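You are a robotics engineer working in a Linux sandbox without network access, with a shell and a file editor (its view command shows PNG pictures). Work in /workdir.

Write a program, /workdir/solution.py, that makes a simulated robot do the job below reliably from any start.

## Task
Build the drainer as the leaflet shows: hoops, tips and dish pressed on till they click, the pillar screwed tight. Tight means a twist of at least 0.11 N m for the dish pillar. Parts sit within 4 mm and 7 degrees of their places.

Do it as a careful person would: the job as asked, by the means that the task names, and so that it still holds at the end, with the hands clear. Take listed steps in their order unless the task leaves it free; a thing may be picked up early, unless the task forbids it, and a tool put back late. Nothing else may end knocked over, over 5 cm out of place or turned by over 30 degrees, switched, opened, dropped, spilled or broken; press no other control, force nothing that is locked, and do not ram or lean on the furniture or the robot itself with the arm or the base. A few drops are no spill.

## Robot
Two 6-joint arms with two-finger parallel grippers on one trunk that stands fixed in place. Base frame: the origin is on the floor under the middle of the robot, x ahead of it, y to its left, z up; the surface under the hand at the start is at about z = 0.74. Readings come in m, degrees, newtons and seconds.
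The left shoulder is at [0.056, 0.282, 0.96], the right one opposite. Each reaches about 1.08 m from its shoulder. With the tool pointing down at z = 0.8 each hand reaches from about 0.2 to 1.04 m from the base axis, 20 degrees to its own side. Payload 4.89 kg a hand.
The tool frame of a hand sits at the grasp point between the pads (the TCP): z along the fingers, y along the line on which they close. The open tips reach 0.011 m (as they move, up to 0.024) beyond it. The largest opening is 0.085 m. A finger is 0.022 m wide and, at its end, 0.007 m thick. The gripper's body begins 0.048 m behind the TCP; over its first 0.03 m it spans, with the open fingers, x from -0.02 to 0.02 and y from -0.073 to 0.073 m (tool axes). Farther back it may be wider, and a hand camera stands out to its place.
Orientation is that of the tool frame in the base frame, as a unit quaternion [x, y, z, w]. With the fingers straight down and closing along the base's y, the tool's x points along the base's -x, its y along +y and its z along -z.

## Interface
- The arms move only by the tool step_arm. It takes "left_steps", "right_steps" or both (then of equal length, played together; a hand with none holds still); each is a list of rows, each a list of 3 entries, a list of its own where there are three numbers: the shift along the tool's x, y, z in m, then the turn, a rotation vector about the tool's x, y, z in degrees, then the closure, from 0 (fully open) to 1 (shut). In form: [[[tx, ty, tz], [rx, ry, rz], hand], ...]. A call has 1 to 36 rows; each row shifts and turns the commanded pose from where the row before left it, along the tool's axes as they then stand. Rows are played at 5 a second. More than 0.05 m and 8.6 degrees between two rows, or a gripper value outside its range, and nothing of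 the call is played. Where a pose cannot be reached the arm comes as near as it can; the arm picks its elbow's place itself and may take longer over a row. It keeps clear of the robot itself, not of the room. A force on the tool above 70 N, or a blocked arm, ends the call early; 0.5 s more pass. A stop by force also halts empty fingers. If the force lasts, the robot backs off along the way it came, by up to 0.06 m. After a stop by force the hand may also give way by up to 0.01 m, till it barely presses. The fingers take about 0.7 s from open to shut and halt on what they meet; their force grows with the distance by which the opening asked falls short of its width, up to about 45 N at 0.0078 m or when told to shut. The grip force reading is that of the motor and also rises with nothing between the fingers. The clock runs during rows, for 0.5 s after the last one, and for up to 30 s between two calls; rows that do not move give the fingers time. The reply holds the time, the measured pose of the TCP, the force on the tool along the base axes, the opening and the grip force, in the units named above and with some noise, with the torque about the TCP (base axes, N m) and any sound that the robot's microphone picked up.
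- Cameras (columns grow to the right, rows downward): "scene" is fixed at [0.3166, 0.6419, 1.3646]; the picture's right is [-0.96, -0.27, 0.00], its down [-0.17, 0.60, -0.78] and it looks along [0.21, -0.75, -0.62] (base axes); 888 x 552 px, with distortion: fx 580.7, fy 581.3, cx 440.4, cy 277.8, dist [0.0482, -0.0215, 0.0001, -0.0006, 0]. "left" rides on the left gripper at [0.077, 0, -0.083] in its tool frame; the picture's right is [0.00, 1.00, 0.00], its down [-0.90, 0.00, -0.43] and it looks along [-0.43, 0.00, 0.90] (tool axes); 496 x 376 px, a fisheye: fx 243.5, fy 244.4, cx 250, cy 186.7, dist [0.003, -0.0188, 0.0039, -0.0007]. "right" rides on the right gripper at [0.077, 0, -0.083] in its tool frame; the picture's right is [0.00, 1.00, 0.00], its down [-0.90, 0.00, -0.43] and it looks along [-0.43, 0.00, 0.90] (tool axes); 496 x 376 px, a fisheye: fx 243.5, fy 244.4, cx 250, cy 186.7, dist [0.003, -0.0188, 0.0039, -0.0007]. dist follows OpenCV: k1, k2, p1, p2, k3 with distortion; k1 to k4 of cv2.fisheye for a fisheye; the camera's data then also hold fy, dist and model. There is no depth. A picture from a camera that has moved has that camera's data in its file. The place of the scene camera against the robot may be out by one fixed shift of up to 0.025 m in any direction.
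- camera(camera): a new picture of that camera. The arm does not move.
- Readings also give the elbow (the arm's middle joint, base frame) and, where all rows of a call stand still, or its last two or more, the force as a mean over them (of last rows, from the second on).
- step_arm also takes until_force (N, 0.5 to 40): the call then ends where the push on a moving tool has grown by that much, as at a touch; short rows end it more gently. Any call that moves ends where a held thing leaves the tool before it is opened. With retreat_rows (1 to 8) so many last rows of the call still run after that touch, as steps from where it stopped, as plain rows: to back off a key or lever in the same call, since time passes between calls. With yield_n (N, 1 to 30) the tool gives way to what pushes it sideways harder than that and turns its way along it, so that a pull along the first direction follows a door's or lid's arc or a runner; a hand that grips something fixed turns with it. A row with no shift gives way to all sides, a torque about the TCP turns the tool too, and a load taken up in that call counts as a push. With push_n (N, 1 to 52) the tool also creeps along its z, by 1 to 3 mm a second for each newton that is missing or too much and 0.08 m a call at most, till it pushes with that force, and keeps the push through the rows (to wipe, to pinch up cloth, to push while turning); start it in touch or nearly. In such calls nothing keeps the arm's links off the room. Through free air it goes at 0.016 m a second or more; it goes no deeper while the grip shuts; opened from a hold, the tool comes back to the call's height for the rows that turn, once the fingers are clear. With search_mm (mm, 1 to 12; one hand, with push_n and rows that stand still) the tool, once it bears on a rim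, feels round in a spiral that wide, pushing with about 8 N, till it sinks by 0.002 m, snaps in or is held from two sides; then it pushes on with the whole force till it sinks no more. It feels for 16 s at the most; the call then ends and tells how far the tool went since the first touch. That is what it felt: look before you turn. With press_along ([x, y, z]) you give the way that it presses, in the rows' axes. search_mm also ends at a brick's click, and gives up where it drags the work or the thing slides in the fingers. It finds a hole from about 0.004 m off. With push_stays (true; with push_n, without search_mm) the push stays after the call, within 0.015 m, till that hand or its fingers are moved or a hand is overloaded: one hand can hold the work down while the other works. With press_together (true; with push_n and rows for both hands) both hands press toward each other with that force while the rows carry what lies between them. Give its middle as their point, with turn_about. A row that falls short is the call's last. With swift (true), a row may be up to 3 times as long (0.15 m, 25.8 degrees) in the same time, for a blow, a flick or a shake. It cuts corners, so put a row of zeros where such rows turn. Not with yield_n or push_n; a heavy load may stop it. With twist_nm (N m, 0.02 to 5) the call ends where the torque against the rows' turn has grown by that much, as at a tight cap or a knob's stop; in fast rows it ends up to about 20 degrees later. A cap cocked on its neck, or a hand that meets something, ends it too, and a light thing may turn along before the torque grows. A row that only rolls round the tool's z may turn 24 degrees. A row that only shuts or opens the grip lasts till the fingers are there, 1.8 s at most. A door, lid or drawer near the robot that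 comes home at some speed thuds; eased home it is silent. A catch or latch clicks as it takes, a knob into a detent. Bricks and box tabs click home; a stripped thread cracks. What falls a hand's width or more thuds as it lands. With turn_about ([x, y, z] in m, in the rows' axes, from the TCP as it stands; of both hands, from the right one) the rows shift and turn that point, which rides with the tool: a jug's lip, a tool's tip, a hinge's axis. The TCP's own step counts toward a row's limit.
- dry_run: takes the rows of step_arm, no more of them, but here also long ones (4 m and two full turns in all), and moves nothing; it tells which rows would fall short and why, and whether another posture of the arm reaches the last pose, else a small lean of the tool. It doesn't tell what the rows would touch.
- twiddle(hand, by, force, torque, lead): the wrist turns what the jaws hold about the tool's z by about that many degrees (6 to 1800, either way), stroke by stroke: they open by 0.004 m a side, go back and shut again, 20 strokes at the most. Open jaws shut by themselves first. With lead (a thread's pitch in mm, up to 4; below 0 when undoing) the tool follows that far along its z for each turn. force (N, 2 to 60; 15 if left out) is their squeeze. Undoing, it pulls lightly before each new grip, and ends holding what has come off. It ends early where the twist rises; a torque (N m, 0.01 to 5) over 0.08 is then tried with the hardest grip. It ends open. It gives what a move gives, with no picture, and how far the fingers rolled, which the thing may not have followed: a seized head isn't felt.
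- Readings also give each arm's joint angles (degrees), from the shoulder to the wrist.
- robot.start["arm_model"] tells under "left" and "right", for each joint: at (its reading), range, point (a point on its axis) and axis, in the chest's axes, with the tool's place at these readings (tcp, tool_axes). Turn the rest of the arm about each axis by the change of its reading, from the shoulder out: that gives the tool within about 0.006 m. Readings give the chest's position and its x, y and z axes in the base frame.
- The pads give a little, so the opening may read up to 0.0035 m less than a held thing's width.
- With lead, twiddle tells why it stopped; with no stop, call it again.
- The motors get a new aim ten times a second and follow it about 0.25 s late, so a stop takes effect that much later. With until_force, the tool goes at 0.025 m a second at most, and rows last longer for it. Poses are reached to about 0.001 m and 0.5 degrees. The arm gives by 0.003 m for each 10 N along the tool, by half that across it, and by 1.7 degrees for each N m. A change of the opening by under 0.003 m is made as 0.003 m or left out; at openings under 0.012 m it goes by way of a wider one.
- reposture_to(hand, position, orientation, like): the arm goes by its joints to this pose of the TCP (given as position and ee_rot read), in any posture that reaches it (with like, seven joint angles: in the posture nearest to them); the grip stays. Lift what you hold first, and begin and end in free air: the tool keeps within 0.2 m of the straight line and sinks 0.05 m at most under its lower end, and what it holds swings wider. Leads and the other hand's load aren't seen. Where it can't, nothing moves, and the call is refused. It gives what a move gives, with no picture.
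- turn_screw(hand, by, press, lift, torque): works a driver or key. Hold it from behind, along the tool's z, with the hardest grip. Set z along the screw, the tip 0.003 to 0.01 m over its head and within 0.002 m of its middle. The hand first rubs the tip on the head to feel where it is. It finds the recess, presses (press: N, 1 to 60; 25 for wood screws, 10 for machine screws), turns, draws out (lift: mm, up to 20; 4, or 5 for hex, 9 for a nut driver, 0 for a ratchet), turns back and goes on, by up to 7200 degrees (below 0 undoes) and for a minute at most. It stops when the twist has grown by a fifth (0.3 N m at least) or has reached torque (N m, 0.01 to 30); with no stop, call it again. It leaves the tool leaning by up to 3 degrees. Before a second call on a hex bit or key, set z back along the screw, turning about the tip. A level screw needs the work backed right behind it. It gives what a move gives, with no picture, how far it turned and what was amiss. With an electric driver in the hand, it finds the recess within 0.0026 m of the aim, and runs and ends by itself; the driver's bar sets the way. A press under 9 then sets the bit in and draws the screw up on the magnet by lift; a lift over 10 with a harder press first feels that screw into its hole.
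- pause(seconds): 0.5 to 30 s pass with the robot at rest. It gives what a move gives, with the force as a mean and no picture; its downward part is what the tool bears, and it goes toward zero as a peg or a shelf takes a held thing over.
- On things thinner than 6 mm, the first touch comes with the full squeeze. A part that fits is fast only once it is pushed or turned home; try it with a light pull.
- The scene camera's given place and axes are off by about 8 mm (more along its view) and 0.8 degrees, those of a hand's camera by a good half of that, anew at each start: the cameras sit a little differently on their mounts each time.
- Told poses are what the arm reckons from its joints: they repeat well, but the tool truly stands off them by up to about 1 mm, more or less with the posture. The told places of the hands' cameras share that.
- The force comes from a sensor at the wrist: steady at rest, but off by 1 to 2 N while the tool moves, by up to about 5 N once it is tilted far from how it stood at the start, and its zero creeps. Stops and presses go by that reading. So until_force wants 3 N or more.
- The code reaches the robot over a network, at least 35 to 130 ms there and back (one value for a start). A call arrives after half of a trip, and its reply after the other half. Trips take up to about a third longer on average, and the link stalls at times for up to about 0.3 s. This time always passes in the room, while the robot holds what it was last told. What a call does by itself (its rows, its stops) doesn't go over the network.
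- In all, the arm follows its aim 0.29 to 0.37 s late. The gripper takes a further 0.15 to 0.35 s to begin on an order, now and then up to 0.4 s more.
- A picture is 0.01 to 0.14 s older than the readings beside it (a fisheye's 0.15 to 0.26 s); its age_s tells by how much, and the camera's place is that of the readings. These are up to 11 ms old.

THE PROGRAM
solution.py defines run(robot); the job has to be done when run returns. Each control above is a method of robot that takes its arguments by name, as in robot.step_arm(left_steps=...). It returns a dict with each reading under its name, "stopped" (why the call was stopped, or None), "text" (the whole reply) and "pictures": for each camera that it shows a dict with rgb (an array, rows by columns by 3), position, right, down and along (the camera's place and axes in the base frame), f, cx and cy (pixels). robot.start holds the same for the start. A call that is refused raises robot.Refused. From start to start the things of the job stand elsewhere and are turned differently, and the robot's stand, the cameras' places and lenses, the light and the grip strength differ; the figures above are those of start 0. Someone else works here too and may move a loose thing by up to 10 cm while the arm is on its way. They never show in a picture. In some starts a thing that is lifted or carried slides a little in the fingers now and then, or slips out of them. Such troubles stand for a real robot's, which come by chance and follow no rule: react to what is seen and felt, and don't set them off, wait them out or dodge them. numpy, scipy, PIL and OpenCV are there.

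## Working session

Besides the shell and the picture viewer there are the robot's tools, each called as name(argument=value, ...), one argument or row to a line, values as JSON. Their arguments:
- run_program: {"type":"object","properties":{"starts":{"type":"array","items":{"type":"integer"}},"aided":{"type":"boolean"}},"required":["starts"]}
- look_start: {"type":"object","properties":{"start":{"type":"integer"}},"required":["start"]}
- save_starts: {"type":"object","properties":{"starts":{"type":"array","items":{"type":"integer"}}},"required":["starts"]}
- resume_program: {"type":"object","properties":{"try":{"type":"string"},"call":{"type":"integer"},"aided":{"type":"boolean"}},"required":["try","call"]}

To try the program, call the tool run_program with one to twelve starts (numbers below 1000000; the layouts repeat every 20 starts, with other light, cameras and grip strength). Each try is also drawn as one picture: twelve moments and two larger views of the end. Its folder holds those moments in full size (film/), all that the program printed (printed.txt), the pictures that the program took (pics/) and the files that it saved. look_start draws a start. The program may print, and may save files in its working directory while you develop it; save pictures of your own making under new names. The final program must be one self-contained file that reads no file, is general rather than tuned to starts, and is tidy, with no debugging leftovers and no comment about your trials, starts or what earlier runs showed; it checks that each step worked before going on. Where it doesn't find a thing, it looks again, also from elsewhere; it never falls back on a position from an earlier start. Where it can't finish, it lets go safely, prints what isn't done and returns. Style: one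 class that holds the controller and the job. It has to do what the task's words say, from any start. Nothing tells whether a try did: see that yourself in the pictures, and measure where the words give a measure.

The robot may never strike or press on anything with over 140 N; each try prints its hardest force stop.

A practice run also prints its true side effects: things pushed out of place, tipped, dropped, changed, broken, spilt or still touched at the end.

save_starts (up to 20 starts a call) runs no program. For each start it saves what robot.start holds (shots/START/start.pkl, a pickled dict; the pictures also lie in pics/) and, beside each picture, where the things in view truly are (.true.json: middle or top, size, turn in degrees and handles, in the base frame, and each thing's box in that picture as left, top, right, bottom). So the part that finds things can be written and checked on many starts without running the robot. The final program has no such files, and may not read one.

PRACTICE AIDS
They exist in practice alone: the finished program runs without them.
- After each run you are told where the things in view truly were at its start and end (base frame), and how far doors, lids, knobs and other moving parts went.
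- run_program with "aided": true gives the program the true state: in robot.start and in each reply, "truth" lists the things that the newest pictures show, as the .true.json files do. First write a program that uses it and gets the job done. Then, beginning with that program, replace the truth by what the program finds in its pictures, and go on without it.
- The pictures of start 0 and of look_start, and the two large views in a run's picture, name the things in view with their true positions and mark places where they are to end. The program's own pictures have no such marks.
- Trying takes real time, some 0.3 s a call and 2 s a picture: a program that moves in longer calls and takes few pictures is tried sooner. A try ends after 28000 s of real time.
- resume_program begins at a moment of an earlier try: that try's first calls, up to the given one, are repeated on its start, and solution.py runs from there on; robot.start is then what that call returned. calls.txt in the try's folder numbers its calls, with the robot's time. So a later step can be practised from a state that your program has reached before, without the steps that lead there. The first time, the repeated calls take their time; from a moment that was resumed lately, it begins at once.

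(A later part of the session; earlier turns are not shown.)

View /workdir/v/a.png

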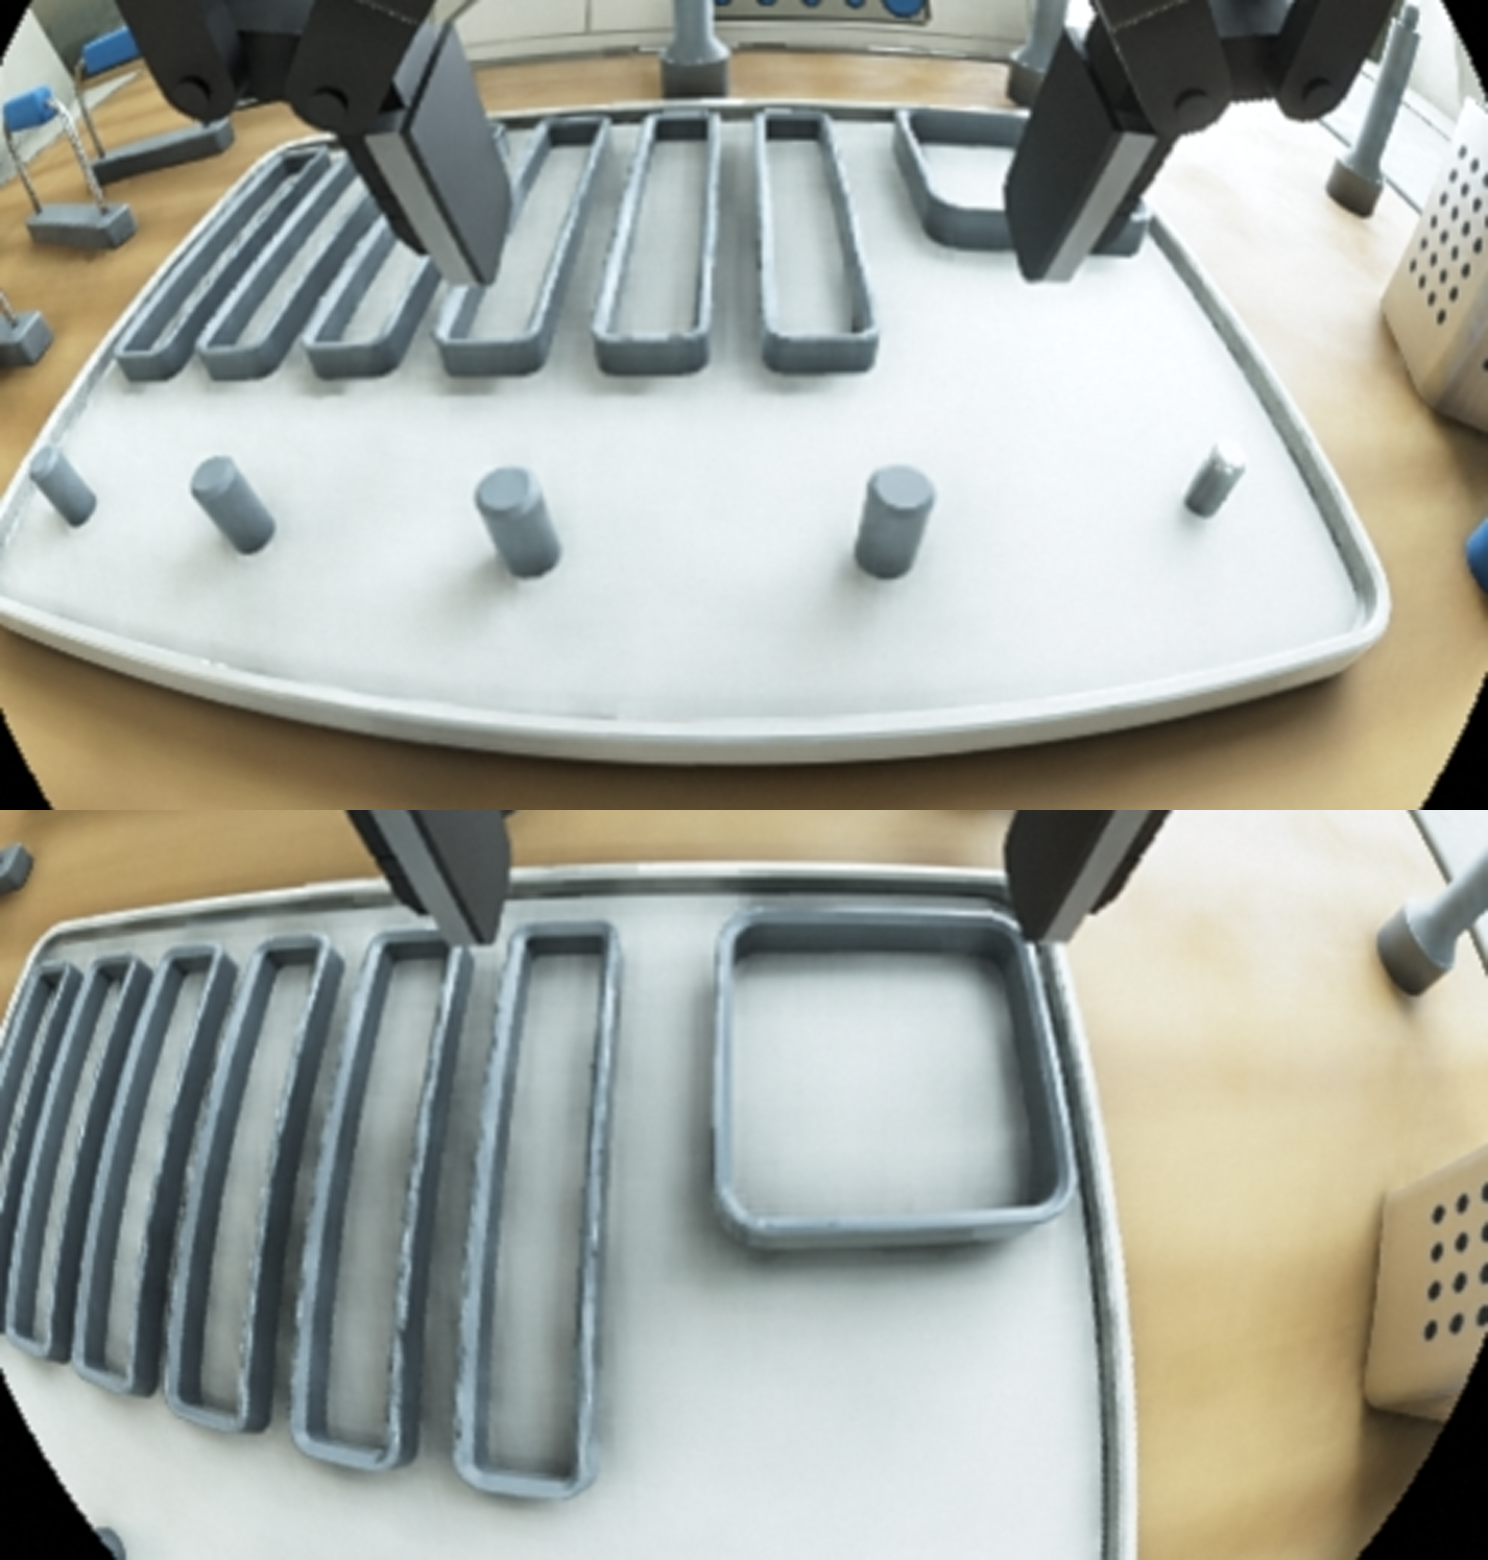

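View /workdir/v/b.png

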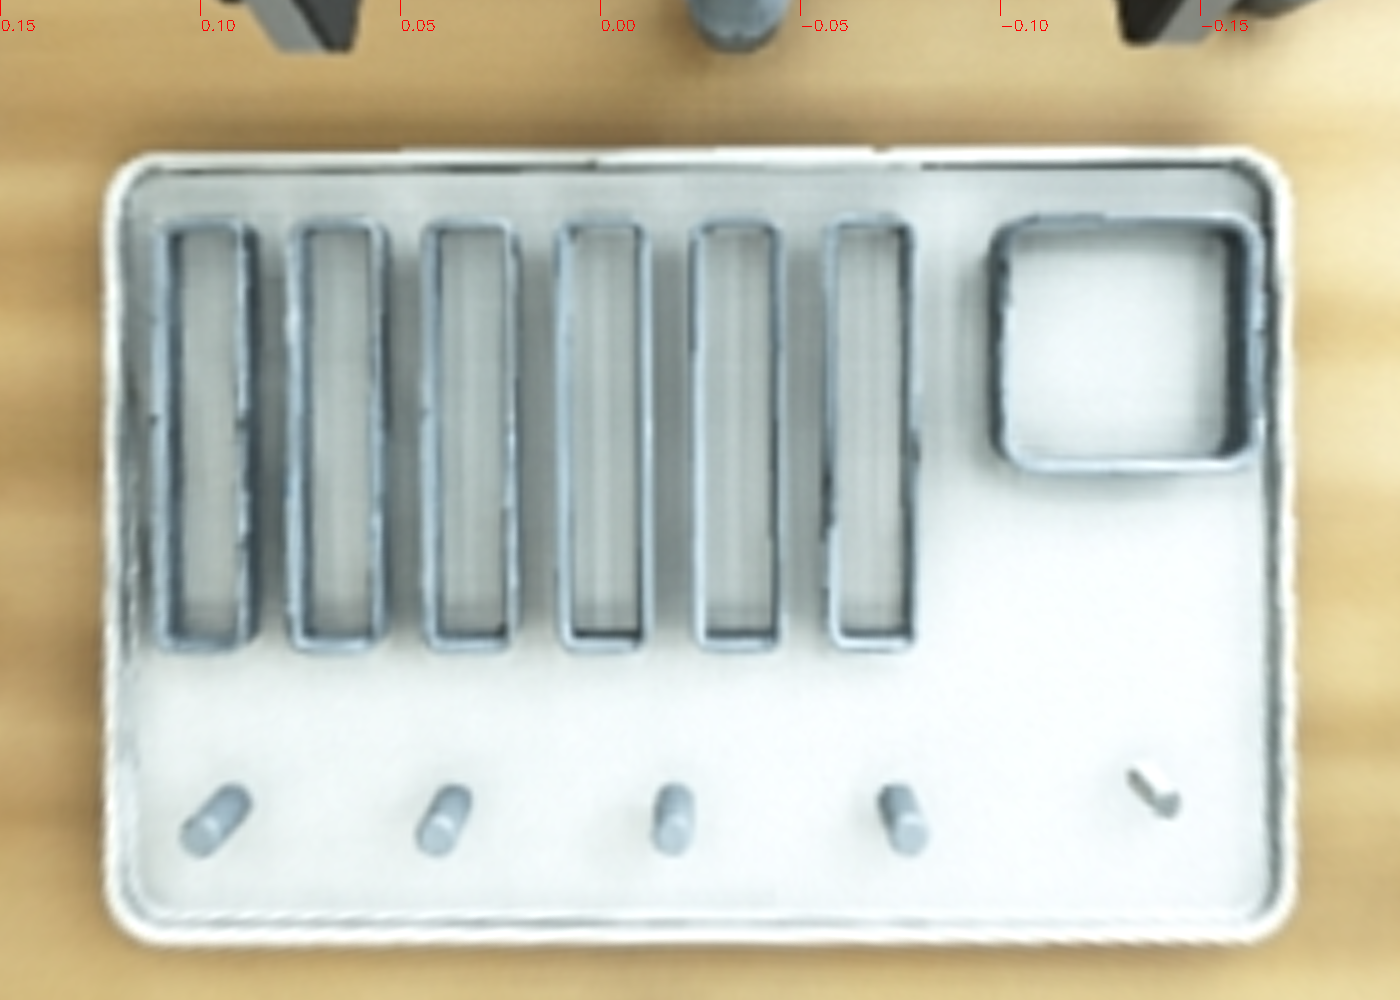

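```bash
cd /workdir; cat > dev/p1_geometry.py <<'EOF'
from types import SimpleNamespace as Record

import cv2
import numpy as np
from scipy import ndimage
from scipy.spatial import ConvexHull, cKDTree
from scipy.spatial.transform import Rotation

MM = 0.001
TABLE = 0.74
UP = np.array([0.0, 0.0, 1.0])
HANDS = ("left", "right")


# ---------------------------------------------------------------- poses (4 x 4 matrices)

def shift(x=0.0, y=0.0, z=0.0):
    pose = np.eye(4)
    pose[:3, 3] = x, y, z
    return pose


def turn(x=0.0, y=0.0, z=0.0):
    """The pose turned by this rotation vector, in degrees."""
    pose = np.eye(4)
    pose[:3, :3] = cv2.Rodrigues(np.radians([x, y, z]))[0]
    return pose


def inverse(pose):
    return np.linalg.inv(pose)


def apply(pose, points):
    return np.asarray(points) @ pose[:3, :3].T + pose[:3, 3]


def nudged(pose, step):
    """The pose shifted by step[:3] and turned about its origin by step[3:], in the outer axes."""
    out = turn(*step[3:]) @ pose
    out[:3, 3] = pose[:3, 3] + step[:3]
    return out


def rotation_vector(pose):
    return Rotation.from_matrix(pose[:3, :3]).as_rotvec(degrees=True)


def gap(a, b):
    """Distance and angle between two poses."""
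    return np.linalg.norm(a[:3, 3] - b[:3, 3]), np.linalg.norm(rotation_vector(inverse(a) @ b))


def heading(vector):
    return np.degrees(np.arctan2(vector[1], vector[0]))


def wrapped(angle, period=360.0):
    return (angle + period / 2) % period - period / 2


def unit(vectors):
    return vectors / (np.linalg.norm(vectors, axis=-1, keepdims=True) + 1e-12)


def pointing_down(x, y, z, yaw=0.0):
    """Tool pose with the fingers down; at yaw 0 they close along y, the camera toward the robot."""
    return shift(x, y, z) @ turn(z=yaw) @ turn(y=180)


# ---------------------------------------------------------------- shapes made of convex solids

def outline(length, width, radius, z, centre=(0, 0), corner=4):
    """A rounded rectangle at height z (mm)."""
    points = []
    for quarter, (sx, sy) in enumerate([(1, 1), (-1, 1), (-1, -1), (1, -1)]):
        for angle in np.radians(90 * quarter + np.linspace(0, 90, corner)):
            points.append([centre[0] + sx * (length / 2 - radius) + radius * np.cos(angle),
                           centre[1] + sy * (width / 2 - radius) + radius * np.sin(angle), z])
    return np.array(points)


def block(length, width, radius, low, high, centre=(0, 0)):
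    return np.vstack([outline(length, width, radius, z, centre) for z in (low, high)])


def lathe(profile, centre=(0, 0), sides=32):
    """The corners of a round solid with these (diameter, height) pairs (mm)."""
    angles = np.arange(sides) * 2 * np.pi / sides
    return np.array([[centre[0] + d / 2 * np.cos(a), centre[1] + d / 2 * np.sin(a), z]
                     for d, z in profile for a in angles])


def fence(length, width, radius, wall, low, high, centre=(0, 0)):
    """The convex pieces of a wall round a rounded rectangle (mm)."""
    rings = [outline(length - 2 * d, width - 2 * d, max(radius - d, 0.3), z, centre, 3)
             for d in (0, wall) for z in (low, high)]
    return [np.vstack([ring[[i - 1, i]] for ring in rings]) for i in range(len(rings[0]))]


def solid(corners, colour):
    """A convex solid from its corners in mm: its faces, and points spread along its edges."""
    corners = np.asarray(corners, float) * MM
    hull = ConvexHull(corners)
    normals = hull.equations[:, :3]
    edges = []
    for face, (triangle, others) in enumerate(zip(hull.simplices, hull.neighbors)):
        for k, other in enumerate(others):
            if other > face and normals[face] @ normals[other] < 1 - 1e-7:
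                a, b = corners[np.delete(triangle, k)]
                length = np.linalg.norm(b - a)
                count = int(np.ceil(length / (2.5 * MM + length / 40)))
                edges += [np.r_[a + (b - a) * (i + 0.5) / count, (b - a) / length,
                                normals[face], normals[other], length / count] for i in range(count)]
    middle = (corners.min(0) + corners.max(0)) / 2
    return Record(corners=corners, colour=colour, edges=np.array(edges), middle=middle,
                  faces=np.unique(hull.equations.round(8), axis=0),
                  radius=np.linalg.norm(corners - middle, axis=1).max())


def shape(*pieces):
    """A rigid thing from (corners, colour) pairs."""
    solids = [solid(*piece) for piece in pieces]
    corners = np.vstack([s.corners for s in solids])
    middle = (corners.min(0) + corners.max(0)) / 2
    return Record(solids=solids, corners=corners, middle=middle,
                  radius=np.linalg.norm(corners - middle, axis=1).max(),
                  middles=np.array([s.middle for s in solids]), radii=np.array([s.radius for s in solids]),
                  edges=np.vstack([s.edges for s in solids]),
                  colours=np.concatenate([[s.colour] * len(s.edges) for s in solids]))


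def cast(origin, rays, things):
    """Distance to, and colour of, what each unit ray meets first among the (shape, pose) pairs."""
    depth, colour = np.full(len(rays), np.inf), np.full(len(rays), WOOD)
    for body, pose in things:
        start, ways = apply(inverse(pose), origin), rays @ pose[:3, :3]
        to = body.middle - start
        near = np.flatnonzero(to @ to - np.maximum(ways @ to, 0) ** 2 < body.radius ** 2)
        if not len(near):
            continue
        to = body.middles - start
        passes = ((to ** 2).sum(1) - body.radii ** 2)[:, None] < np.maximum(to @ ways[near].T, 0) ** 2
        for k in np.flatnonzero(passes.any(1)):
            piece, which = body.solids[k], near[passes[k]]
            slope = ways[which] @ piece.faces[:, :3].T + 1e-12
            reach = -(piece.faces[:, :3] @ start + piece.faces[:, 3]) / slope
            enter = np.where(slope < 0, reach, -np.inf).max(1)
            leave = np.where(slope > 0, reach, np.inf).min(1)
            hit = (enter < leave) & (enter > 0) & (enter < depth[which])
            depth[which[hit]], colour[which[hit]] = enter[hit], piece.colour
    return depth, colour


WOOD, BLUE, GREY, WHITE, FLOOR, STEEL, DARK, WIRE, ROBOT = range(9)
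FULLY_OPEN = 0.0853


def finger_reach(opening):
    """How far the finger tips reach beyond the TCP at this opening."""
    return np.sqrt(0.0575 ** 2 - (opening / 2 - 0.0057) ** 2) - 0.033


def gripper_pieces(opening, margin=0.0):
    """The corners (mm, tool frame) of the convex pieces of a gripper, grown by a margin in mm."""
    face, tip = opening / 2 / MM, finger_reach(opening) / MM
    swing = 0.8 * (1 - opening / FULLY_OPEN)
    knuckle = 30.6 + 31.5 * np.cos(swing) + 3.8 * np.sin(swing), -83.5 + 31.5 * np.sin(swing) - 3.8 * np.cos(swing)
    sections = [
        (11, [(face, tip), (face + 7.5, tip), (face + 14, tip - 19), (face + 14, tip - 40), (face, tip - 40)]),
        (14, [(face + 2, tip - 38), (face + 14, tip - 36), (face + 31, tip - 47), (knuckle[0] + 7, knuckle[1]),
              (knuckle[0], knuckle[1] - 7), (30, -90), (face + 2, tip - 50)]),
        (19.5, [(face + 1.5, tip - 41), (face + 8, tip - 38), (face + 14, tip - 44), (19, -82), (7, -74)])]
    pieces = [np.array([[x, side * y, z] for x in (-half, half) for y, z in section])
              for half, section in sections for side in (-1, 1)]
    pieces += [block(60, 84, 14, -100, -64), lathe([(76, -88), (80, -200)], sides=12)]
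    if margin:
        cube = margin * np.array([[x, y, z] for x in (-1, 1) for y in (-1, 1) for z in (-1, 1)])
        pieces = [(piece[:, None] + cube).reshape(-1, 3) for piece in pieces]
    return pieces
EOF
cat > dev/p3_vision.py <<'EOF'


# ---------------------------------------------------------------- pictures

FINGER_MASKS = {}


def make_view(picture, mount=np.eye(4), tool=None, opening=FULLY_OPEN):
    """A hand camera's picture with its lens and its pose; mount corrects the pose that is told."""
    told = shift(*picture["position"])
    u, _, vt = np.linalg.svd(np.array([picture["right"], picture["down"], picture["along"]]).T)
    told[:3, :3] = u @ vt
    return Record(image=cv2.GaussianBlur(picture["rgb"].astype(np.float32), (0, 0), 0.6),
                  told=told, pose=told @ mount, tool=tool, opening=opening,
                  focus=np.array([picture["f"], picture["fy"]]),
                  centre=np.array([picture["cx"], picture["cy"]]), lens=np.array(picture["dist"]))


def project(view, points, pose=None):
    pose = view.pose if pose is None else pose
    local = (points - pose[:3, 3].astype(points.dtype)) @ pose[:3, :3].astype(points.dtype)
    off = np.hypot(local[..., 0], local[..., 1]) + 1e-9
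    angle = np.minimum(np.arctan2(off, local[..., 2]), 1.5)
    square, (k1, k2, k3, k4) = angle * angle, view.lens.tolist()
    scale = angle * (1 + square * (k1 + square * (k2 + square * (k3 + square * k4)))) / off
    return local[..., :2] * scale[..., None] * view.focus.astype(points.dtype) + view.centre.astype(points.dtype)


def in_picture(view, pixels, border=3):
    rows, columns = view.image.shape[:2]
    return ((pixels > border).all(-1) & (pixels < (columns - 1 - border, rows - 1 - border)).all(-1)
            & (np.linalg.norm(pixels - view.centre, axis=-1) < 0.98 * view.focus[0]))


def sample(image, pixels):
    """The image at these sub-pixel places."""
    flat = pixels.reshape(-1, 2).astype(np.float32)
    grid = np.vstack([flat, np.zeros((1024 - len(flat) % 1024, 2), np.float32)]).reshape(-1, 1024, 2)
    values = cv2.remap(image, grid, None, cv2.INTER_LINEAR, borderMode=cv2.BORDER_REPLICATE)
    return values.reshape((-1,) + image.shape[2:])[:len(flat)].reshape(pixels.shape[:-1] + image.shape[2:])


def own_gripper(view):
    """The camera's own gripper as a (shape, pose) pair, a little grown, since it hides things."""
    key = round(view.opening / MM)
    if key not in FINGER_MASKS:
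        FINGER_MASKS[key] = shape(*[(piece, ROBOT) for piece in gripper_pieces(key * MM, 1.2)])
    return FINGER_MASKS[key], view.tool


def contour(view, body, pose, others=()):
    """The points of a body's outline that this view should show, with the colours on either side."""
    eye = apply(inverse(pose), view.pose[:3, 3])
    edges = body.edges
    sight = edges[:, :3] - eye
    rim = (sight * edges[:, 6:9]).sum(1) * (sight * edges[:, 9:12]).sum(1) < 0
    edges, sight, inner = edges[rim], sight[rim], body.colours[rim]
    out = unit(np.cross(sight, edges[:, 3:6]))
    out *= np.sign((out * (edges[:, 6:9] + edges[:, 9:12])).sum(1))[:, None]
    distance = np.linalg.norm(sight, axis=1)
    pixel = distance[:, None] / view.focus[0]
    things = [(body, pose), own_gripper(view), *others]
    depth, outer = cast(view.pose[:3, 3], unit(sight + 0.4 * pixel * out) @ pose[:3, :3].T, things)
    keep = (depth > distance - 2.5 * pixel[:, 0]) & (outer != inner) & (outer != ROBOT)
    beyond = cast(view.pose[:3, 3], unit(sight + 2.0 * pixel * out)[keep] @ pose[:3, :3].T, things)[1]
    keep[keep] = (beyond == outer[keep]) | (inner[keep] == DARK)
    pixels = project(view, apply(pose, edges[:, :3]))
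    keep &= in_picture(view, pixels)
    edges, pixels = edges[keep], pixels[keep]
    along = project(view, apply(pose, edges[:, :3] + edges[:, 3:6] * edges[:, 12:] / 2)) - pixels
    across = unit(along[:, ::-1] * (1, -1))
    across *= np.sign((across * (project(view, apply(pose, edges[:, :3] + out[keep] * MM)) - pixels)).sum(1))[:, None]
    return Record(view=view, points=edges[:, :3], across=across, inner=inner[keep], outer=outer[keep],
                  length=np.minimum(2 * np.linalg.norm(along, axis=1), 6.0))


def find_edges(line, pixels, reach):
    """Looks across a contour, up to reach pixels each way, for the colour step that belongs there."""
    offsets = np.arange(-reach - 1, reach + 1.01, 0.5)
    along = line.across[:, ::-1] * (1, -1)
    places = pixels[:, None] + offsets[:, None] * line.across[:, None]
    profile = sum(sample(line.view.image, places + side * along[:, None]) for side in (-1, 0, 1)) / 3
    step = (profile[:, 2:] - profile[:, :-2]) / (profile.mean((1, 2))[:, None, None] + 40)
    warmer, lighter = step[..., 0] - step[..., 2], step.mean(-1)
    inner, outer = line.inner[:, None], line.outer[:, None]
    strength = np.select(
        [inner == BLUE, outer == BLUE, inner == DARK, outer == DARK,
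         np.isin(inner, (STEEL, WIRE)) | np.isin(outer, (STEEL, WIRE)), outer == WOOD,
         inner == GREY, outer == GREY],
        [warmer, -warmer, lighter, -lighter, np.abs(lighter) + 0.5 * np.abs(warmer), warmer, lighter, -lighter],
        np.abs(lighter))
    peaks = (strength[:, 1:-1] >= strength[:, :-2]) & (strength[:, 1:-1] > strength[:, 2:])
    offsets = offsets[2:-2]
    merit = np.minimum(strength[:, 1:-1], 0.25) * peaks * np.exp(-(offsets / reach) ** 2)
    best, rows = merit.argmax(1), np.arange(len(pixels))
    before, top, after = (strength[rows, best + k] for k in range(3))
    line.offset = offsets[best] + 0.25 * np.clip((after - before) / (2 * top - before - after + 1e-9), -1, 1)
    line.clear = np.clip((top - 0.012) / 0.04, 0, 1) * (merit[rows, best] > 0)
    line.target = (pixels * line.across).sum(1) + line.offset


def adjust(lines, place, values, spread, reaches):
    """Finds the values with which place(line, values) puts the contours on the pictures' edges.

    spread is how far each value may be from zero. Returns the values and their covariance."""
    values, spread = np.array(values, float), np.asarray(spread, float)

    def misses(trial):
        return np.concatenate([(place(line, trial) * line.across).sum(1) - line.target for line in lines])

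    for reach in reaches:
        for line in lines:
            find_edges(line, place(line, values), reach)
        trust = np.concatenate([line.clear * line.length for line in lines]) / 12
        base = misses(values)
        slopes = np.array([(misses(values + 1e-3 * d) - base) * 1e3 if d.any() else 0 * base
                           for d in np.diag(spread)]).T
        prior, step = values / np.where(spread > 0, spread, np.inf), np.zeros(len(values))
        for _ in range(6):
            weight = trust / (1 + ((base + slopes @ step) / (0.22 * reach)) ** 2) / (0.22 * reach) ** 2
            normal = slopes.T @ (slopes * weight[:, None]) + np.eye(len(values))
            step = -np.linalg.solve(normal, slopes.T @ (weight * base) + prior)
        values = values + step * spread
    for line in lines:
        find_edges(line, place(line, values), 2.5)
    return values, np.linalg.inv(normal) * np.outer(spread, spread)


def agreement(lines):
    """The share of the contours' length that lies on an edge in the pictures."""
    length = sum(line.length.sum() for line in lines)
    return sum((line.length * line.clear * (np.abs(line.offset) < 1.3)).sum() for line in lines) / (length + 15)
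EOF
cat > dev/tools.py <<'EOF'
import pickle,sys,glob,json,time
for _f in ('p1_geometry','p2_kit','p3_vision'):
    try: exec(open(f'/workdir/dev/{_f}.py').read())
    except FileNotFoundError: pass
def nominal():
    T=shift(0.077,0,-0.083); a=np.radians(25.4)
    T[:3,:3]=np.array([[0,1,0],[-np.cos(a),0,-np.sin(a)],[-np.sin(a),0,np.cos(a)]]).T
    return T
def overlay(lines,place,scale=4,pad=12,size=None,bare=False):
    out=[]
    for l in lines:
        px=place(l)
        if len(px)==0: continue
        lo=np.maximum(px.min(0)-pad,0).astype(int); hi=np.minimum(px.max(0)+pad,(495,375)).astype(int)
        im=np.clip(getattr(l.view,'rgb',l.view.image),0,255).astype(np.uint8)[lo[1]:hi[1],lo[0]:hi[0]]
        s=scale if size is None else size/max(im.shape[:2])
        im=cv2.resize(im,None,fx=s,fy=s,interpolation=cv2.INTER_CUBIC)
        ok=(np.abs(l.offset)<1.3)&(l.clear>.3) if hasattr(l,'offset') else np.ones(len(px),bool)
        if not bare:
          for p,o in zip(px,ok):
            q=((p-lo+.5)*s-.5)*16
            cv2.circle(im,tuple(int(a) for a in q),18,(0,255,0) if o else (255,0,0),-1,cv2.LINE_AA,4)
        out.append(im[::-1,::-1])
    return out
def sheet(ims,name,width=1500):
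    rows=[];row=[];w=0
    for m in ims:
        if w+m.shape[1]>width and row: rows.append(row);row=[];w=0
        row.append(m);w+=m.shape[1]
    rows.append(row)
    W=max(sum(m.shape[1] for m in r) for r in rows)
    out=np.zeros((sum(max(m.shape[0] for m in r) for r in rows),W,3),np.uint8);y=0
    for r in rows:
        x=0
        for m in r: out[y:y+m.shape[0],x:x+m.shape[1]]=m;x+=m.shape[1]
        y+=max(m.shape[0] for m in r)
    cv2.imwrite(name,out[:,:,::-1])
def load3():
    S=pickle.load(open('/workdir/runs/003_start0/shots.pkl','rb'))
    V=[]
    for s in S:
        v=make_view(s); v.tool=v.told@inverse(nominal()); v.rgb=s['rgb']; v.cam=s['cam']; V.append(v)
    return V
def mount_of(x): return shift(*x[:3])@turn(*x[3:6])
def measure(build,dims,pose,views,posespread,dimspread=1.0,rounds=((8,5),(4,2.5),(2.5,2),(2,2)),cams=None,others=()):
    """fit dims (dict) + pose (+ camera mounts) ; points move with dims via nearest-solid corner interpolation"""
    keys=list(dims); pose=pose.copy()
    for reaches in rounds:
        body=build(dims)
        lines=[contour(v,body,pose,others) for v in views]
        lines=[l for l in lines if len(l.points)]
        # derivative of every edge point wrt each dim: barycentric on own solid's corner pair
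        tree=cKDTree(body.edges[:,:3]); own=np.concatenate([[i]*len(s.edges) for i,s in enumerate(body.solids)])
        D=[]
        for k in keys:
            d2=dict(dims); d2[k]+=0.01
            D.append([(np.asarray(p[0],float)*MM-s.corners)/0.01 for p,s in zip(build(d2,True),body.solids)])
        for l in lines:
            idx=tree.query(l.points)[1]; l.D=np.zeros((len(idx),3,len(keys)))
            for n,i in enumerate(idx):
                s=body.solids[own[i]]; e=body.edges[i]; rel=s.corners-e[:3]; t=rel@e[3:6]
                on=np.linalg.norm(rel-t[:,None]*e[3:6],axis=1)<1e-7
                a=np.flatnonzero(on&(t<=0)); b=np.flatnonzero(on&(t>0))
                if not len(a) or not len(b): continue
                a=a[0];b=b[0];w=-t[a]/(t[b]-t[a])
                for j in range(len(keys)): l.D[n,:,j]=D[j][own[i]][a]*(1-w)+D[j][own[i]][b]*w
        nk=len(keys); names=list(cams or {})
        def place(l,x):
            P=apply(nudged(pose,x[:6]),l.points+l.D@x[6:6+nk])
            if cams:
                j=6+nk+6*names.index(l.view.cam)
                return project(l.view,P,l.view.told@mount_of(x[j:j+6]))
            return project(l.view,P)
        x0=np.r_[np.zeros(6+nk),*[cams[n] for n in names]]
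        sp=np.r_[posespread,[dimspread]*nk,*[[.005]*3+[.5]*3 for n in names]]
        x,C=adjust(lines,place,x0,sp,reaches)
        ag=agreement(lines); off=np.concatenate([l.offset[(l.clear>.5)] for l in lines])
        show=lambda l,x=x,pose0=pose: project(l.view,apply(pose,l.points+l.D@x[6:6+nk]))
        pose=nudged(pose,x[:6])
        for j,k in enumerate(keys): dims[k]+=x[6+j]
        for j,n in enumerate(names):
            cams[n]=x[6+nk+6*j:12+nk+6*j]
            for v in views:
                if v.cam==n: v.pose=v.told@mount_of(cams[n])
    print('agree %.2f mad %.2f'%(ag,np.median(np.abs(off))),'pose',pose[:3,3].round(4),rotation_vector(pose).round(2),{k:round(float(v),2) for k,v in dims.items()})
    return pose,lines,show
EOF
cat > dev/m1.py <<'EOF'
exec(open('/workdir/dev/tools.py').read())
V=load3()
def tray(d,raw=False):
    p=[(block(d['L']-4,d['W']-4,11,0,d['floor']),FLOOR)]
    p+=[(c,FLOOR) for c in fence(d['L'],d['W'],13,3,0,d['rim'])]
    for i in range(6): p+=[(c,GREY) for c in fence(d['sl'],d['sw'],4,d['swall'],d['floor']-1,d['sh'],(d['sx'],d['sy']-i*d['sp']))]
    p+=[(c,GREY) for c in fence(d['cw'],d['cw'],9,d['cwall'],d['floor']-1,d['ch'],(d['cx'],d['cy']))]
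    for i in range(4): p+=[(lathe([(d['pd'],d['floor']-1),(d['pd'],d['ph']-1),(d['pd']-2,d['ph'])],(d['px'],d['py']-i*d['pp']),24),GREY)]
    p+=[(lathe([(d['td'],d['floor']-1),(d['td'],d['th']-1),(d['td']-2,d['th'])],(d['tx'],d['ty']),16),STEEL)]
    return p if raw else shape(*p)
d=dict(L=200,W=300,floor=6,rim=11,sl=109,sw=23,swall=3,sh=14,sx=28,sy=125,sp=33.6,cw=65,cwall=3,ch=16,cx=51,cy=-108,pd=10,ph=23,px=-66,py=120,pp=56.7,td=7,th=19,tx=-58,ty=-112)
pose=shift(0.5835,-0.025,0.74)
cams={'right':np.zeros(6),'left':np.zeros(6)}
t=time.time()
for ids,rounds,ds in (([0,1,6],((8,5,3),),.01),([0,1,6,39,40,45],((8,5,3),),.01),([0,1,2,5,6,7,39,40,41,44,45,46],((8,5,3),(4,3)),.3),(list(range(15))+list(range(39,49)),((6,4),(3,2.5),(2,2),(2,2)),1)):
    pose,lines,show=measure(tray,d,pose,[V[i] for i in ids],[.01,.01,0,0,0,2],ds,rounds,cams)
    print({k:(v*[1e3,1e3,1e3,1,1,1]).round(2) for k,v in cams.items()},time.time()-t)
pickle.dump((cams,pose,d),open('/workdir/dev/cal0.pkl','wb'))
sheet(overlay([lines[i] for i in (12,13,3,20)],show,size=800),'/workdir/v/a.png',1700)
EOF
python3 dev/m1.py
```

```text
agree 0.66 mad 0.69 pose [ 0.5875 -0.0229  0.74  ] [0.   0.   0.46] {'L': 200.0, 'W': 300.0, 'floor': 6.0, 'rim': 11.0, 'sl': 109.0, 'sw': 23.0, 'swall': 3.0, 'sh': 14.0, 'sx': 28.0, 'sy': 125.0, 'sp': 33.6, 'cw': 65.0, 'cwall': 3.0, 'ch': 16.0, 'cx': 51.0, 'cy': -108.0, 'pd': 10.0, 'ph': 23.0, 'px': -66.0, 'py': 120.0, 'pp': 56.7, 'td': 7.0, 'th': 19.0, 'tx': -58.0, 'ty': -112.0}
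{'right': array([-0.89,  3.16, -2.03, -0.27,  0.54, -0.14]), 'left': array([0., 0., 0., 0., 0., 0.])} 1.3802275657653809
agree 0.62 mad 0.71 pose [ 0.5873 -0.0205  0.74  ] [0.   0.   0.21] {'L': 200.0, 'W': 300.0, 'floor': 6.0, 'rim': 11.01, 'sl': 109.0, 'sw': 23.0, 'swall': 2.99, 'sh': 14.0, 'sx': 28.0, 'sy': 124.99, 'sp': 33.59, 'cw': 65.0, 'cwall': 3.0, 'ch': 16.0, 'cx': 51.0, 'cy': -108.0, 'pd': 10.0, 'ph': 23.0, 'px': -66.0, 'py': 120.0, 'pp': 56.7, 'td': 7.0, 'th': 19.0, 'tx': -58.0, 'ty': -112.0}
{'right': array([ 1.82,  2.96, -2.12, -0.28,  0.42,  0.07]), 'left': array([-3.01, -2.57, -9.08, -0.5 ,  0.52, -0.02])} 3.083040475845337
agree 0.73 mad 0.54 pose [ 0.5897 -0.0193  0.74  ] [ 0.   0.  -0.2] {'L': 200.06, 'W': 299.7, 'floor': 8.26, 'rim': 12.87, 'sl': 107.26, 'sw': 21.26, 'swall': 1.39, 'sh': 12.44, 'sx': 28.1, 'sy': 122.57, 'sp': 33.1, 'cw': 63.17, 'cwall': 2.03, 'ch': 15.66, 'cx': 50.46, 'cy': -105.97, 'pd': 9.76, 'ph': 23.87, 'px': -66.87, 'py': 120.33, 'pp': 57.04, 'td': 6.91, 'th': 18.94, 'tx': -58.33, 'ty': -112.07}
{'right': array([ 4.18,  6.33, -1.66, -0.02,  0.09,  0.4 ]), 'left': array([-0.23,  0.14, -9.01, -0.36,  0.07,  0.3 ])} 8.257060050964355
agree 0.69 mad 0.65 pose [ 0.5897 -0.0189  0.74  ] [0.   0.   0.05] {'L': 197.02, 'W': 294.57, 'floor': 5.26, 'rim': 12.33, 'sl': 104.04, 'sw': 20.7, 'swall': 0.98, 'sh': 13.78, 'sx': 28.47, 'sy': 120.99, 'sp': 32.97, 'cw': 59.83, 'cwall': -0.29, 'ch': 17.67, 'cx': 49.94, 'cy': -104.42, 'pd': 9.23, 'ph': 24.43, 'px': -65.86, 'py': 117.88, 'pp': 55.89, 'td': 5.89, 'th': 20.7, 'tx': -60.04, 'ty': -112.61}
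{'right': array([ 3.61,  4.51,  2.46, -0.16,  0.33,  0.23]), 'left': array([-0.03,  0.95, -4.88, -0.08,  0.16, -0.09])} 27.157434940338135
```

View /workdir/v/a.png

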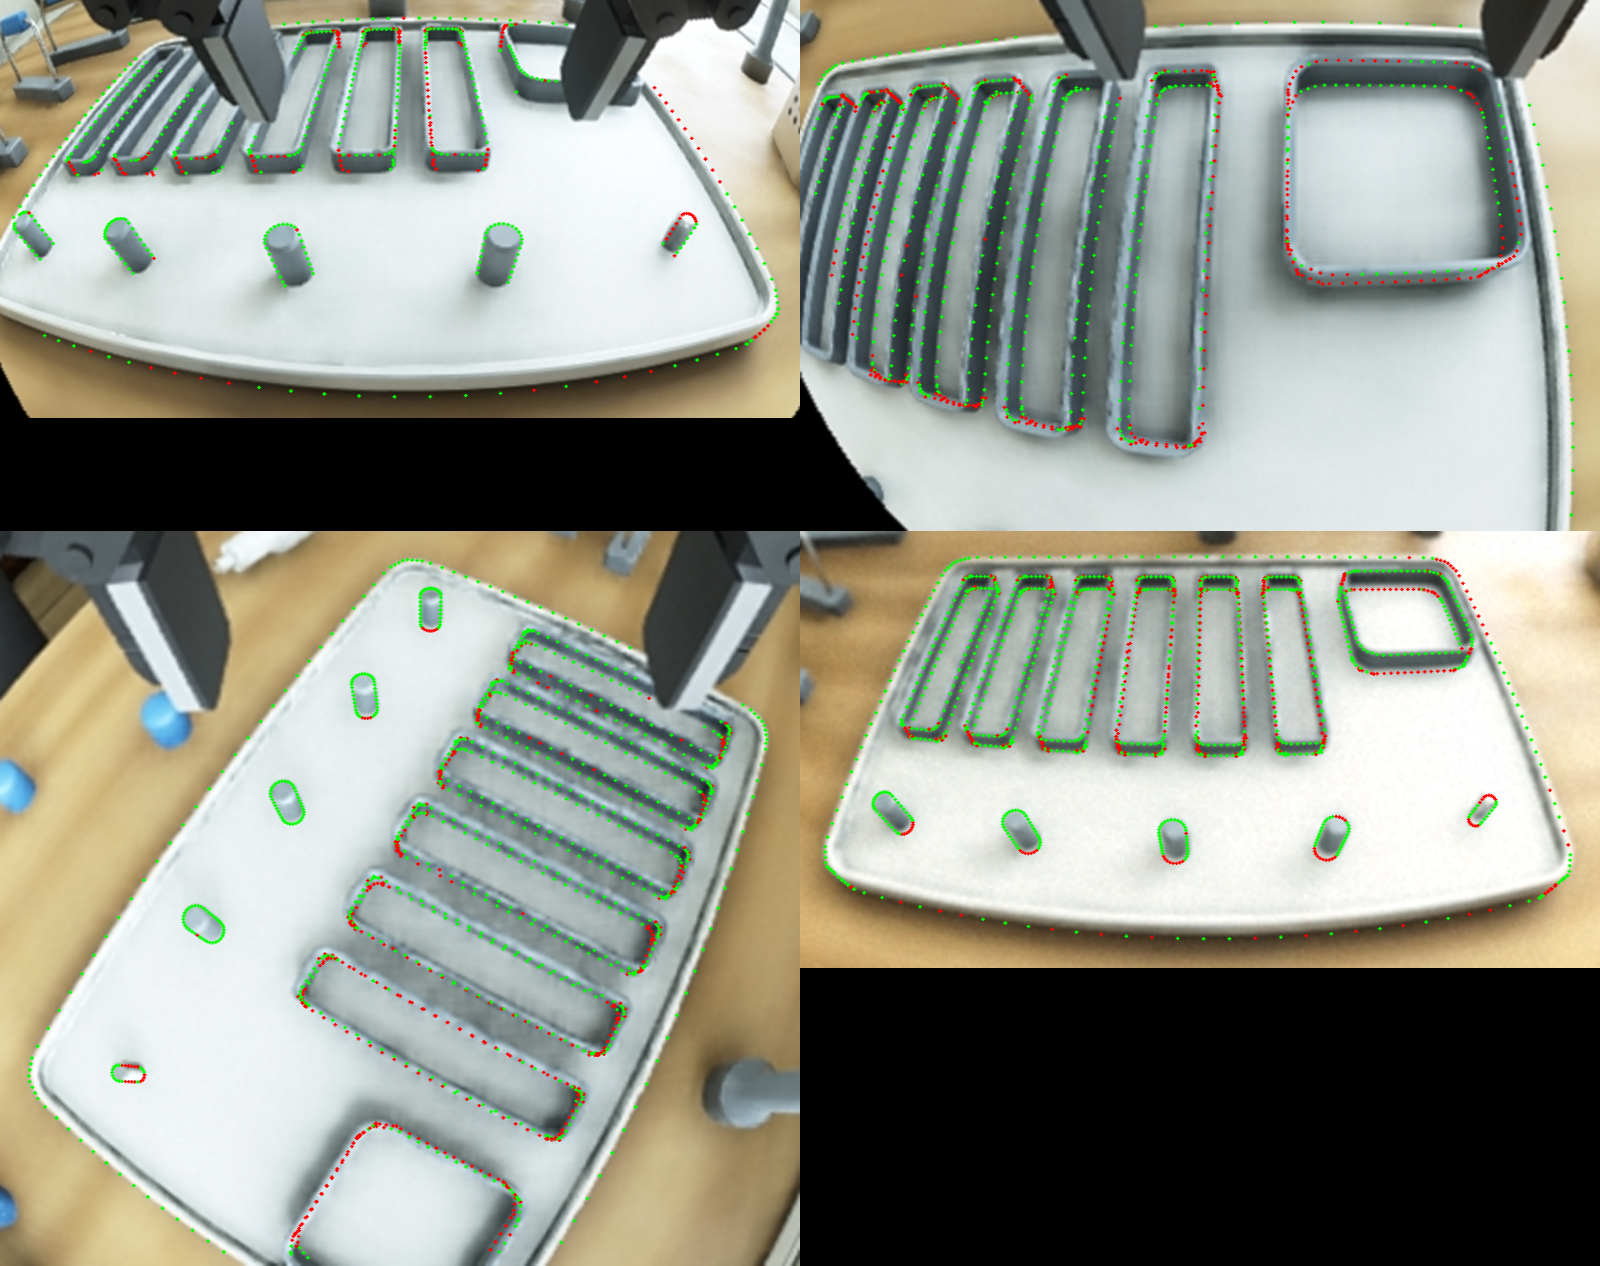

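```bash
cd /workdir; python3 - <<'EOF'
exec(open('/workdir/dev/tools.py').read())
V=load3()
ims=[]
for i in (13,3,44,41):
    im=V[i].image; l=np.log(im+12)
    w=(l[...,0]-l[...,2]); 
    a=np.clip(128+w*500,0,255).astype(np.uint8)
    b=np.clip(128+(l[...,1]-l[...,2])*900,0,255).astype(np.uint8)
    ims+=[V[i].rgb[::-1,::-1],np.dstack([a]*3)[::-1,::-1],np.dstack([b]*3)[::-1,::-1]]
sheet(ims,'/workdir/v/a.png',1500)
EOF
```

```text
(no output)
```

View /workdir/v/a.png

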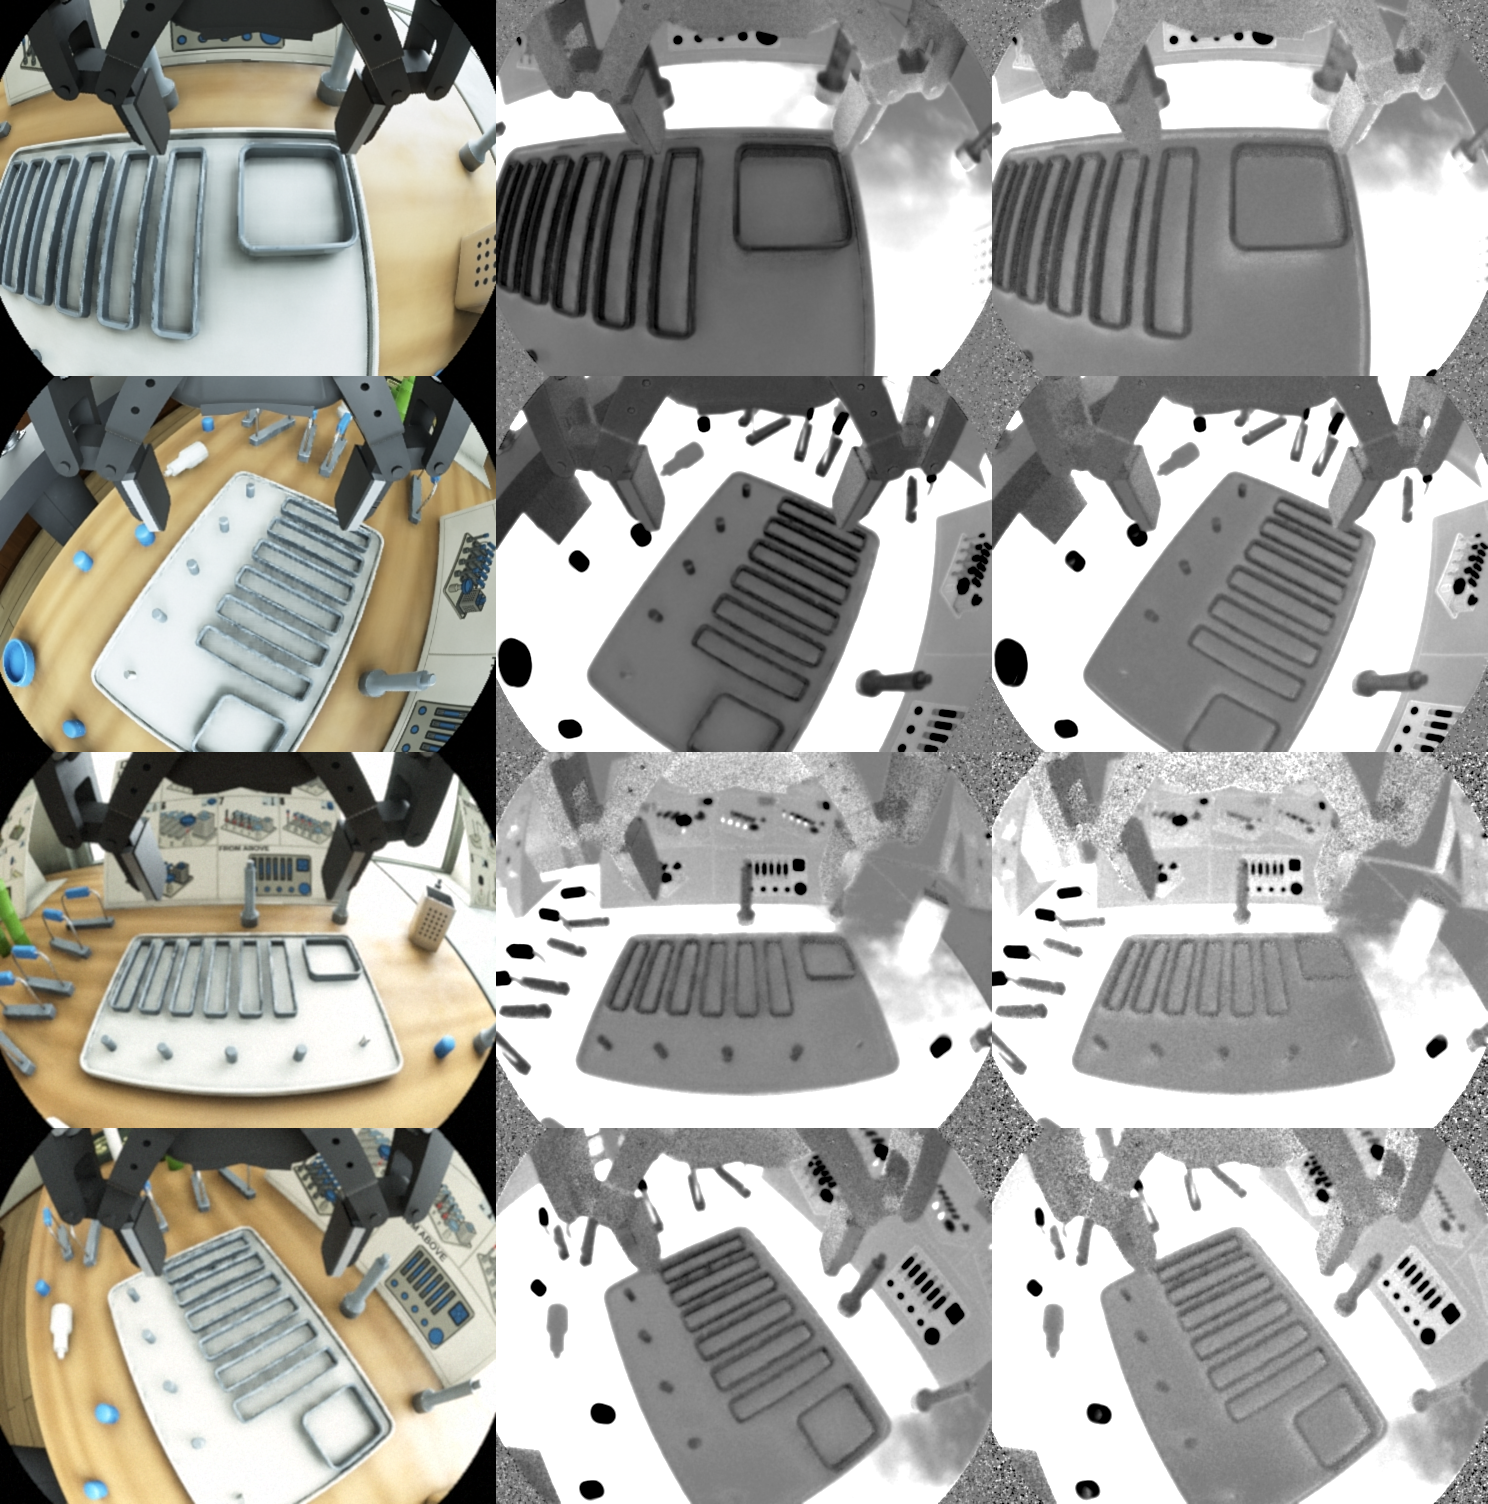

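```bash
cd /workdir; python3 - <<'EOF'
s=open('dev/p3_vision.py').read()
s=s.replace('''    return Record(image=cv2.GaussianBlur(picture["rgb"].astype(np.float32), (0, 0), 0.6),
                  told=told,''','''    rgb = cv2.GaussianBlur(picture["rgb"].astype(np.float32), (0, 0), 0.6)
    warmth = np.log((rgb[..., 0] + 12) / (rgb[..., 2] + 12))
    return Record(image=np.dstack([rgb, warmth]), told=told,''')
a=s.index('    step = (profile[:, 2:]'); b=s.index('    peaks = (strength')
s=s[:a]+'''    step = profile[:, 2:] - profile[:, :-2]
    level = profile[..., :3].mean((1, 2))[:, None] + 40
    redder, lighter, warmer = (step[..., 0] - step[..., 2]) / level, step[..., :3].mean(-1) / level, step[..., 3]
    inner, outer = line.inner[:, None], line.outer[:, None]
    strength = np.select(
        [inner == DARK, outer == DARK, inner == BLUE, outer == BLUE,
         np.isin(inner, (STEEL, WIRE)) | np.isin(outer, (STEEL, WIRE)), outer == WOOD, inner == GREY, outer == GREY],
        [lighter, -lighter, redder, -redder, np.abs(lighter) + 0.5 * np.abs(warmer), warmer,
         1.6 * warmer + 0.15 * lighter, -1.6 * warmer - 0.15 * lighter], np.abs(lighter))
'''+s[b:]
open('dev/p3_vision.py','w').write(s)
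s=open('dev/tools.py').read()
s=s.replace("getattr(l.view,'rgb',l.view.image)","getattr(l.view,'rgb',l.view.image[...,:3])")
open('dev/tools.py','w').write(s)
EOF
python3 dev/m1.py
```

```text
agree 0.75 mad 0.62 pose [ 0.5886 -0.0246  0.74  ] [0. 0. 0.] {'L': 200.0, 'W': 300.0, 'floor': 6.0, 'rim': 11.0, 'sl': 109.0, 'sw': 23.0, 'swall': 3.0, 'sh': 14.0, 'sx': 28.0, 'sy': 125.0, 'sp': 33.6, 'cw': 65.0, 'cwall': 3.0, 'ch': 16.0, 'cx': 51.0, 'cy': -108.0, 'pd': 10.0, 'ph': 23.0, 'px': -66.0, 'py': 120.0, 'pp': 56.7, 'td': 7.0, 'th': 19.0, 'tx': -58.0, 'ty': -112.0}
{'right': array([-0.59,  3.77, -0.52, -0.25,  0.11,  0.13]), 'left': array([0., 0., 0., 0., 0., 0.])} 1.323812484741211
agree 0.70 mad 0.65 pose [ 0.5886 -0.0231  0.74  ] [ 0.    0.   -0.21] {'L': 200.0, 'W': 300.0, 'floor': 6.0, 'rim': 11.01, 'sl': 109.0, 'sw': 23.0, 'swall': 2.99, 'sh': 14.0, 'sx': 28.0, 'sy': 124.99, 'sp': 33.6, 'cw': 65.0, 'cwall': 3.0, 'ch': 16.0, 'cx': 51.0, 'cy': -108.0, 'pd': 10.0, 'ph': 23.0, 'px': -66.0, 'py': 120.0, 'pp': 56.7, 'td': 7.0, 'th': 19.0, 'tx': -58.0, 'ty': -112.0}
{'right': array([ 1.07,  3.67, -0.57, -0.27,  0.02,  0.31]), 'left': array([-2.06, -1.78, -7.33, -0.39, -0.17,  0.18])} 3.6938064098358154
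agree 0.77 mad 0.46 pose [ 0.5898 -0.0191  0.74  ] [ 0.    0.   -0.06] {'L': 200.42, 'W': 299.6, 'floor': 10.04, 'rim': 13.43, 'sl': 108.57, 'sw': 23.31, 'swall': 3.49, 'sh': 10.85, 'sx': 28.64, 'sy': 123.14, 'sp': 33.41, 'cw': 63.48, 'cwall': 2.57, 'ch': 15.33, 'cx': 50.29, 'cy': -106.51, 'pd': 9.32, 'ph': 23.5, 'px': -66.89, 'py': 119.58, 'pp': 56.89, 'td': 6.93, 'th': 18.96, 'tx': -58.44, 'ty': -112.14}
{'right': array([ 3.06,  5.35, -1.77, -0.21,  0.3 ,  0.35]), 'left': array([-0.36, -0.4 , -8.48, -0.46,  0.13,  0.18])} 9.065162658691406
agree 0.72 mad 0.55 pose [ 0.5898 -0.0189  0.74  ] [0.   0.   0.12] {'L': 197.62, 'W': 295.24, 'floor': 9.29, 'rim': 13.33, 'sl': 107.08, 'sw': 23.02, 'swall': 3.33, 'sh': 11.1, 'sx': 28.25, 'sy': 121.67, 'sp': 33.05, 'cw': 62.66, 'cwall': 2.61, 'ch': 15.92, 'cx': 49.56, 'cy': -105.02, 'pd': 9.09, 'ph': 24.72, 'px': -66.03, 'py': 117.64, 'pp': 55.94, 'td': 6.81, 'th': 20.41, 'tx': -60.47, 'ty': -112.35}
{'right': array([ 3.04,  4.67,  1.66, -0.17,  0.43,  0.24]), 'left': array([-1.61, -1.92, -5.52, -0.62,  0.46, -0.02])} 28.802085161209106
```

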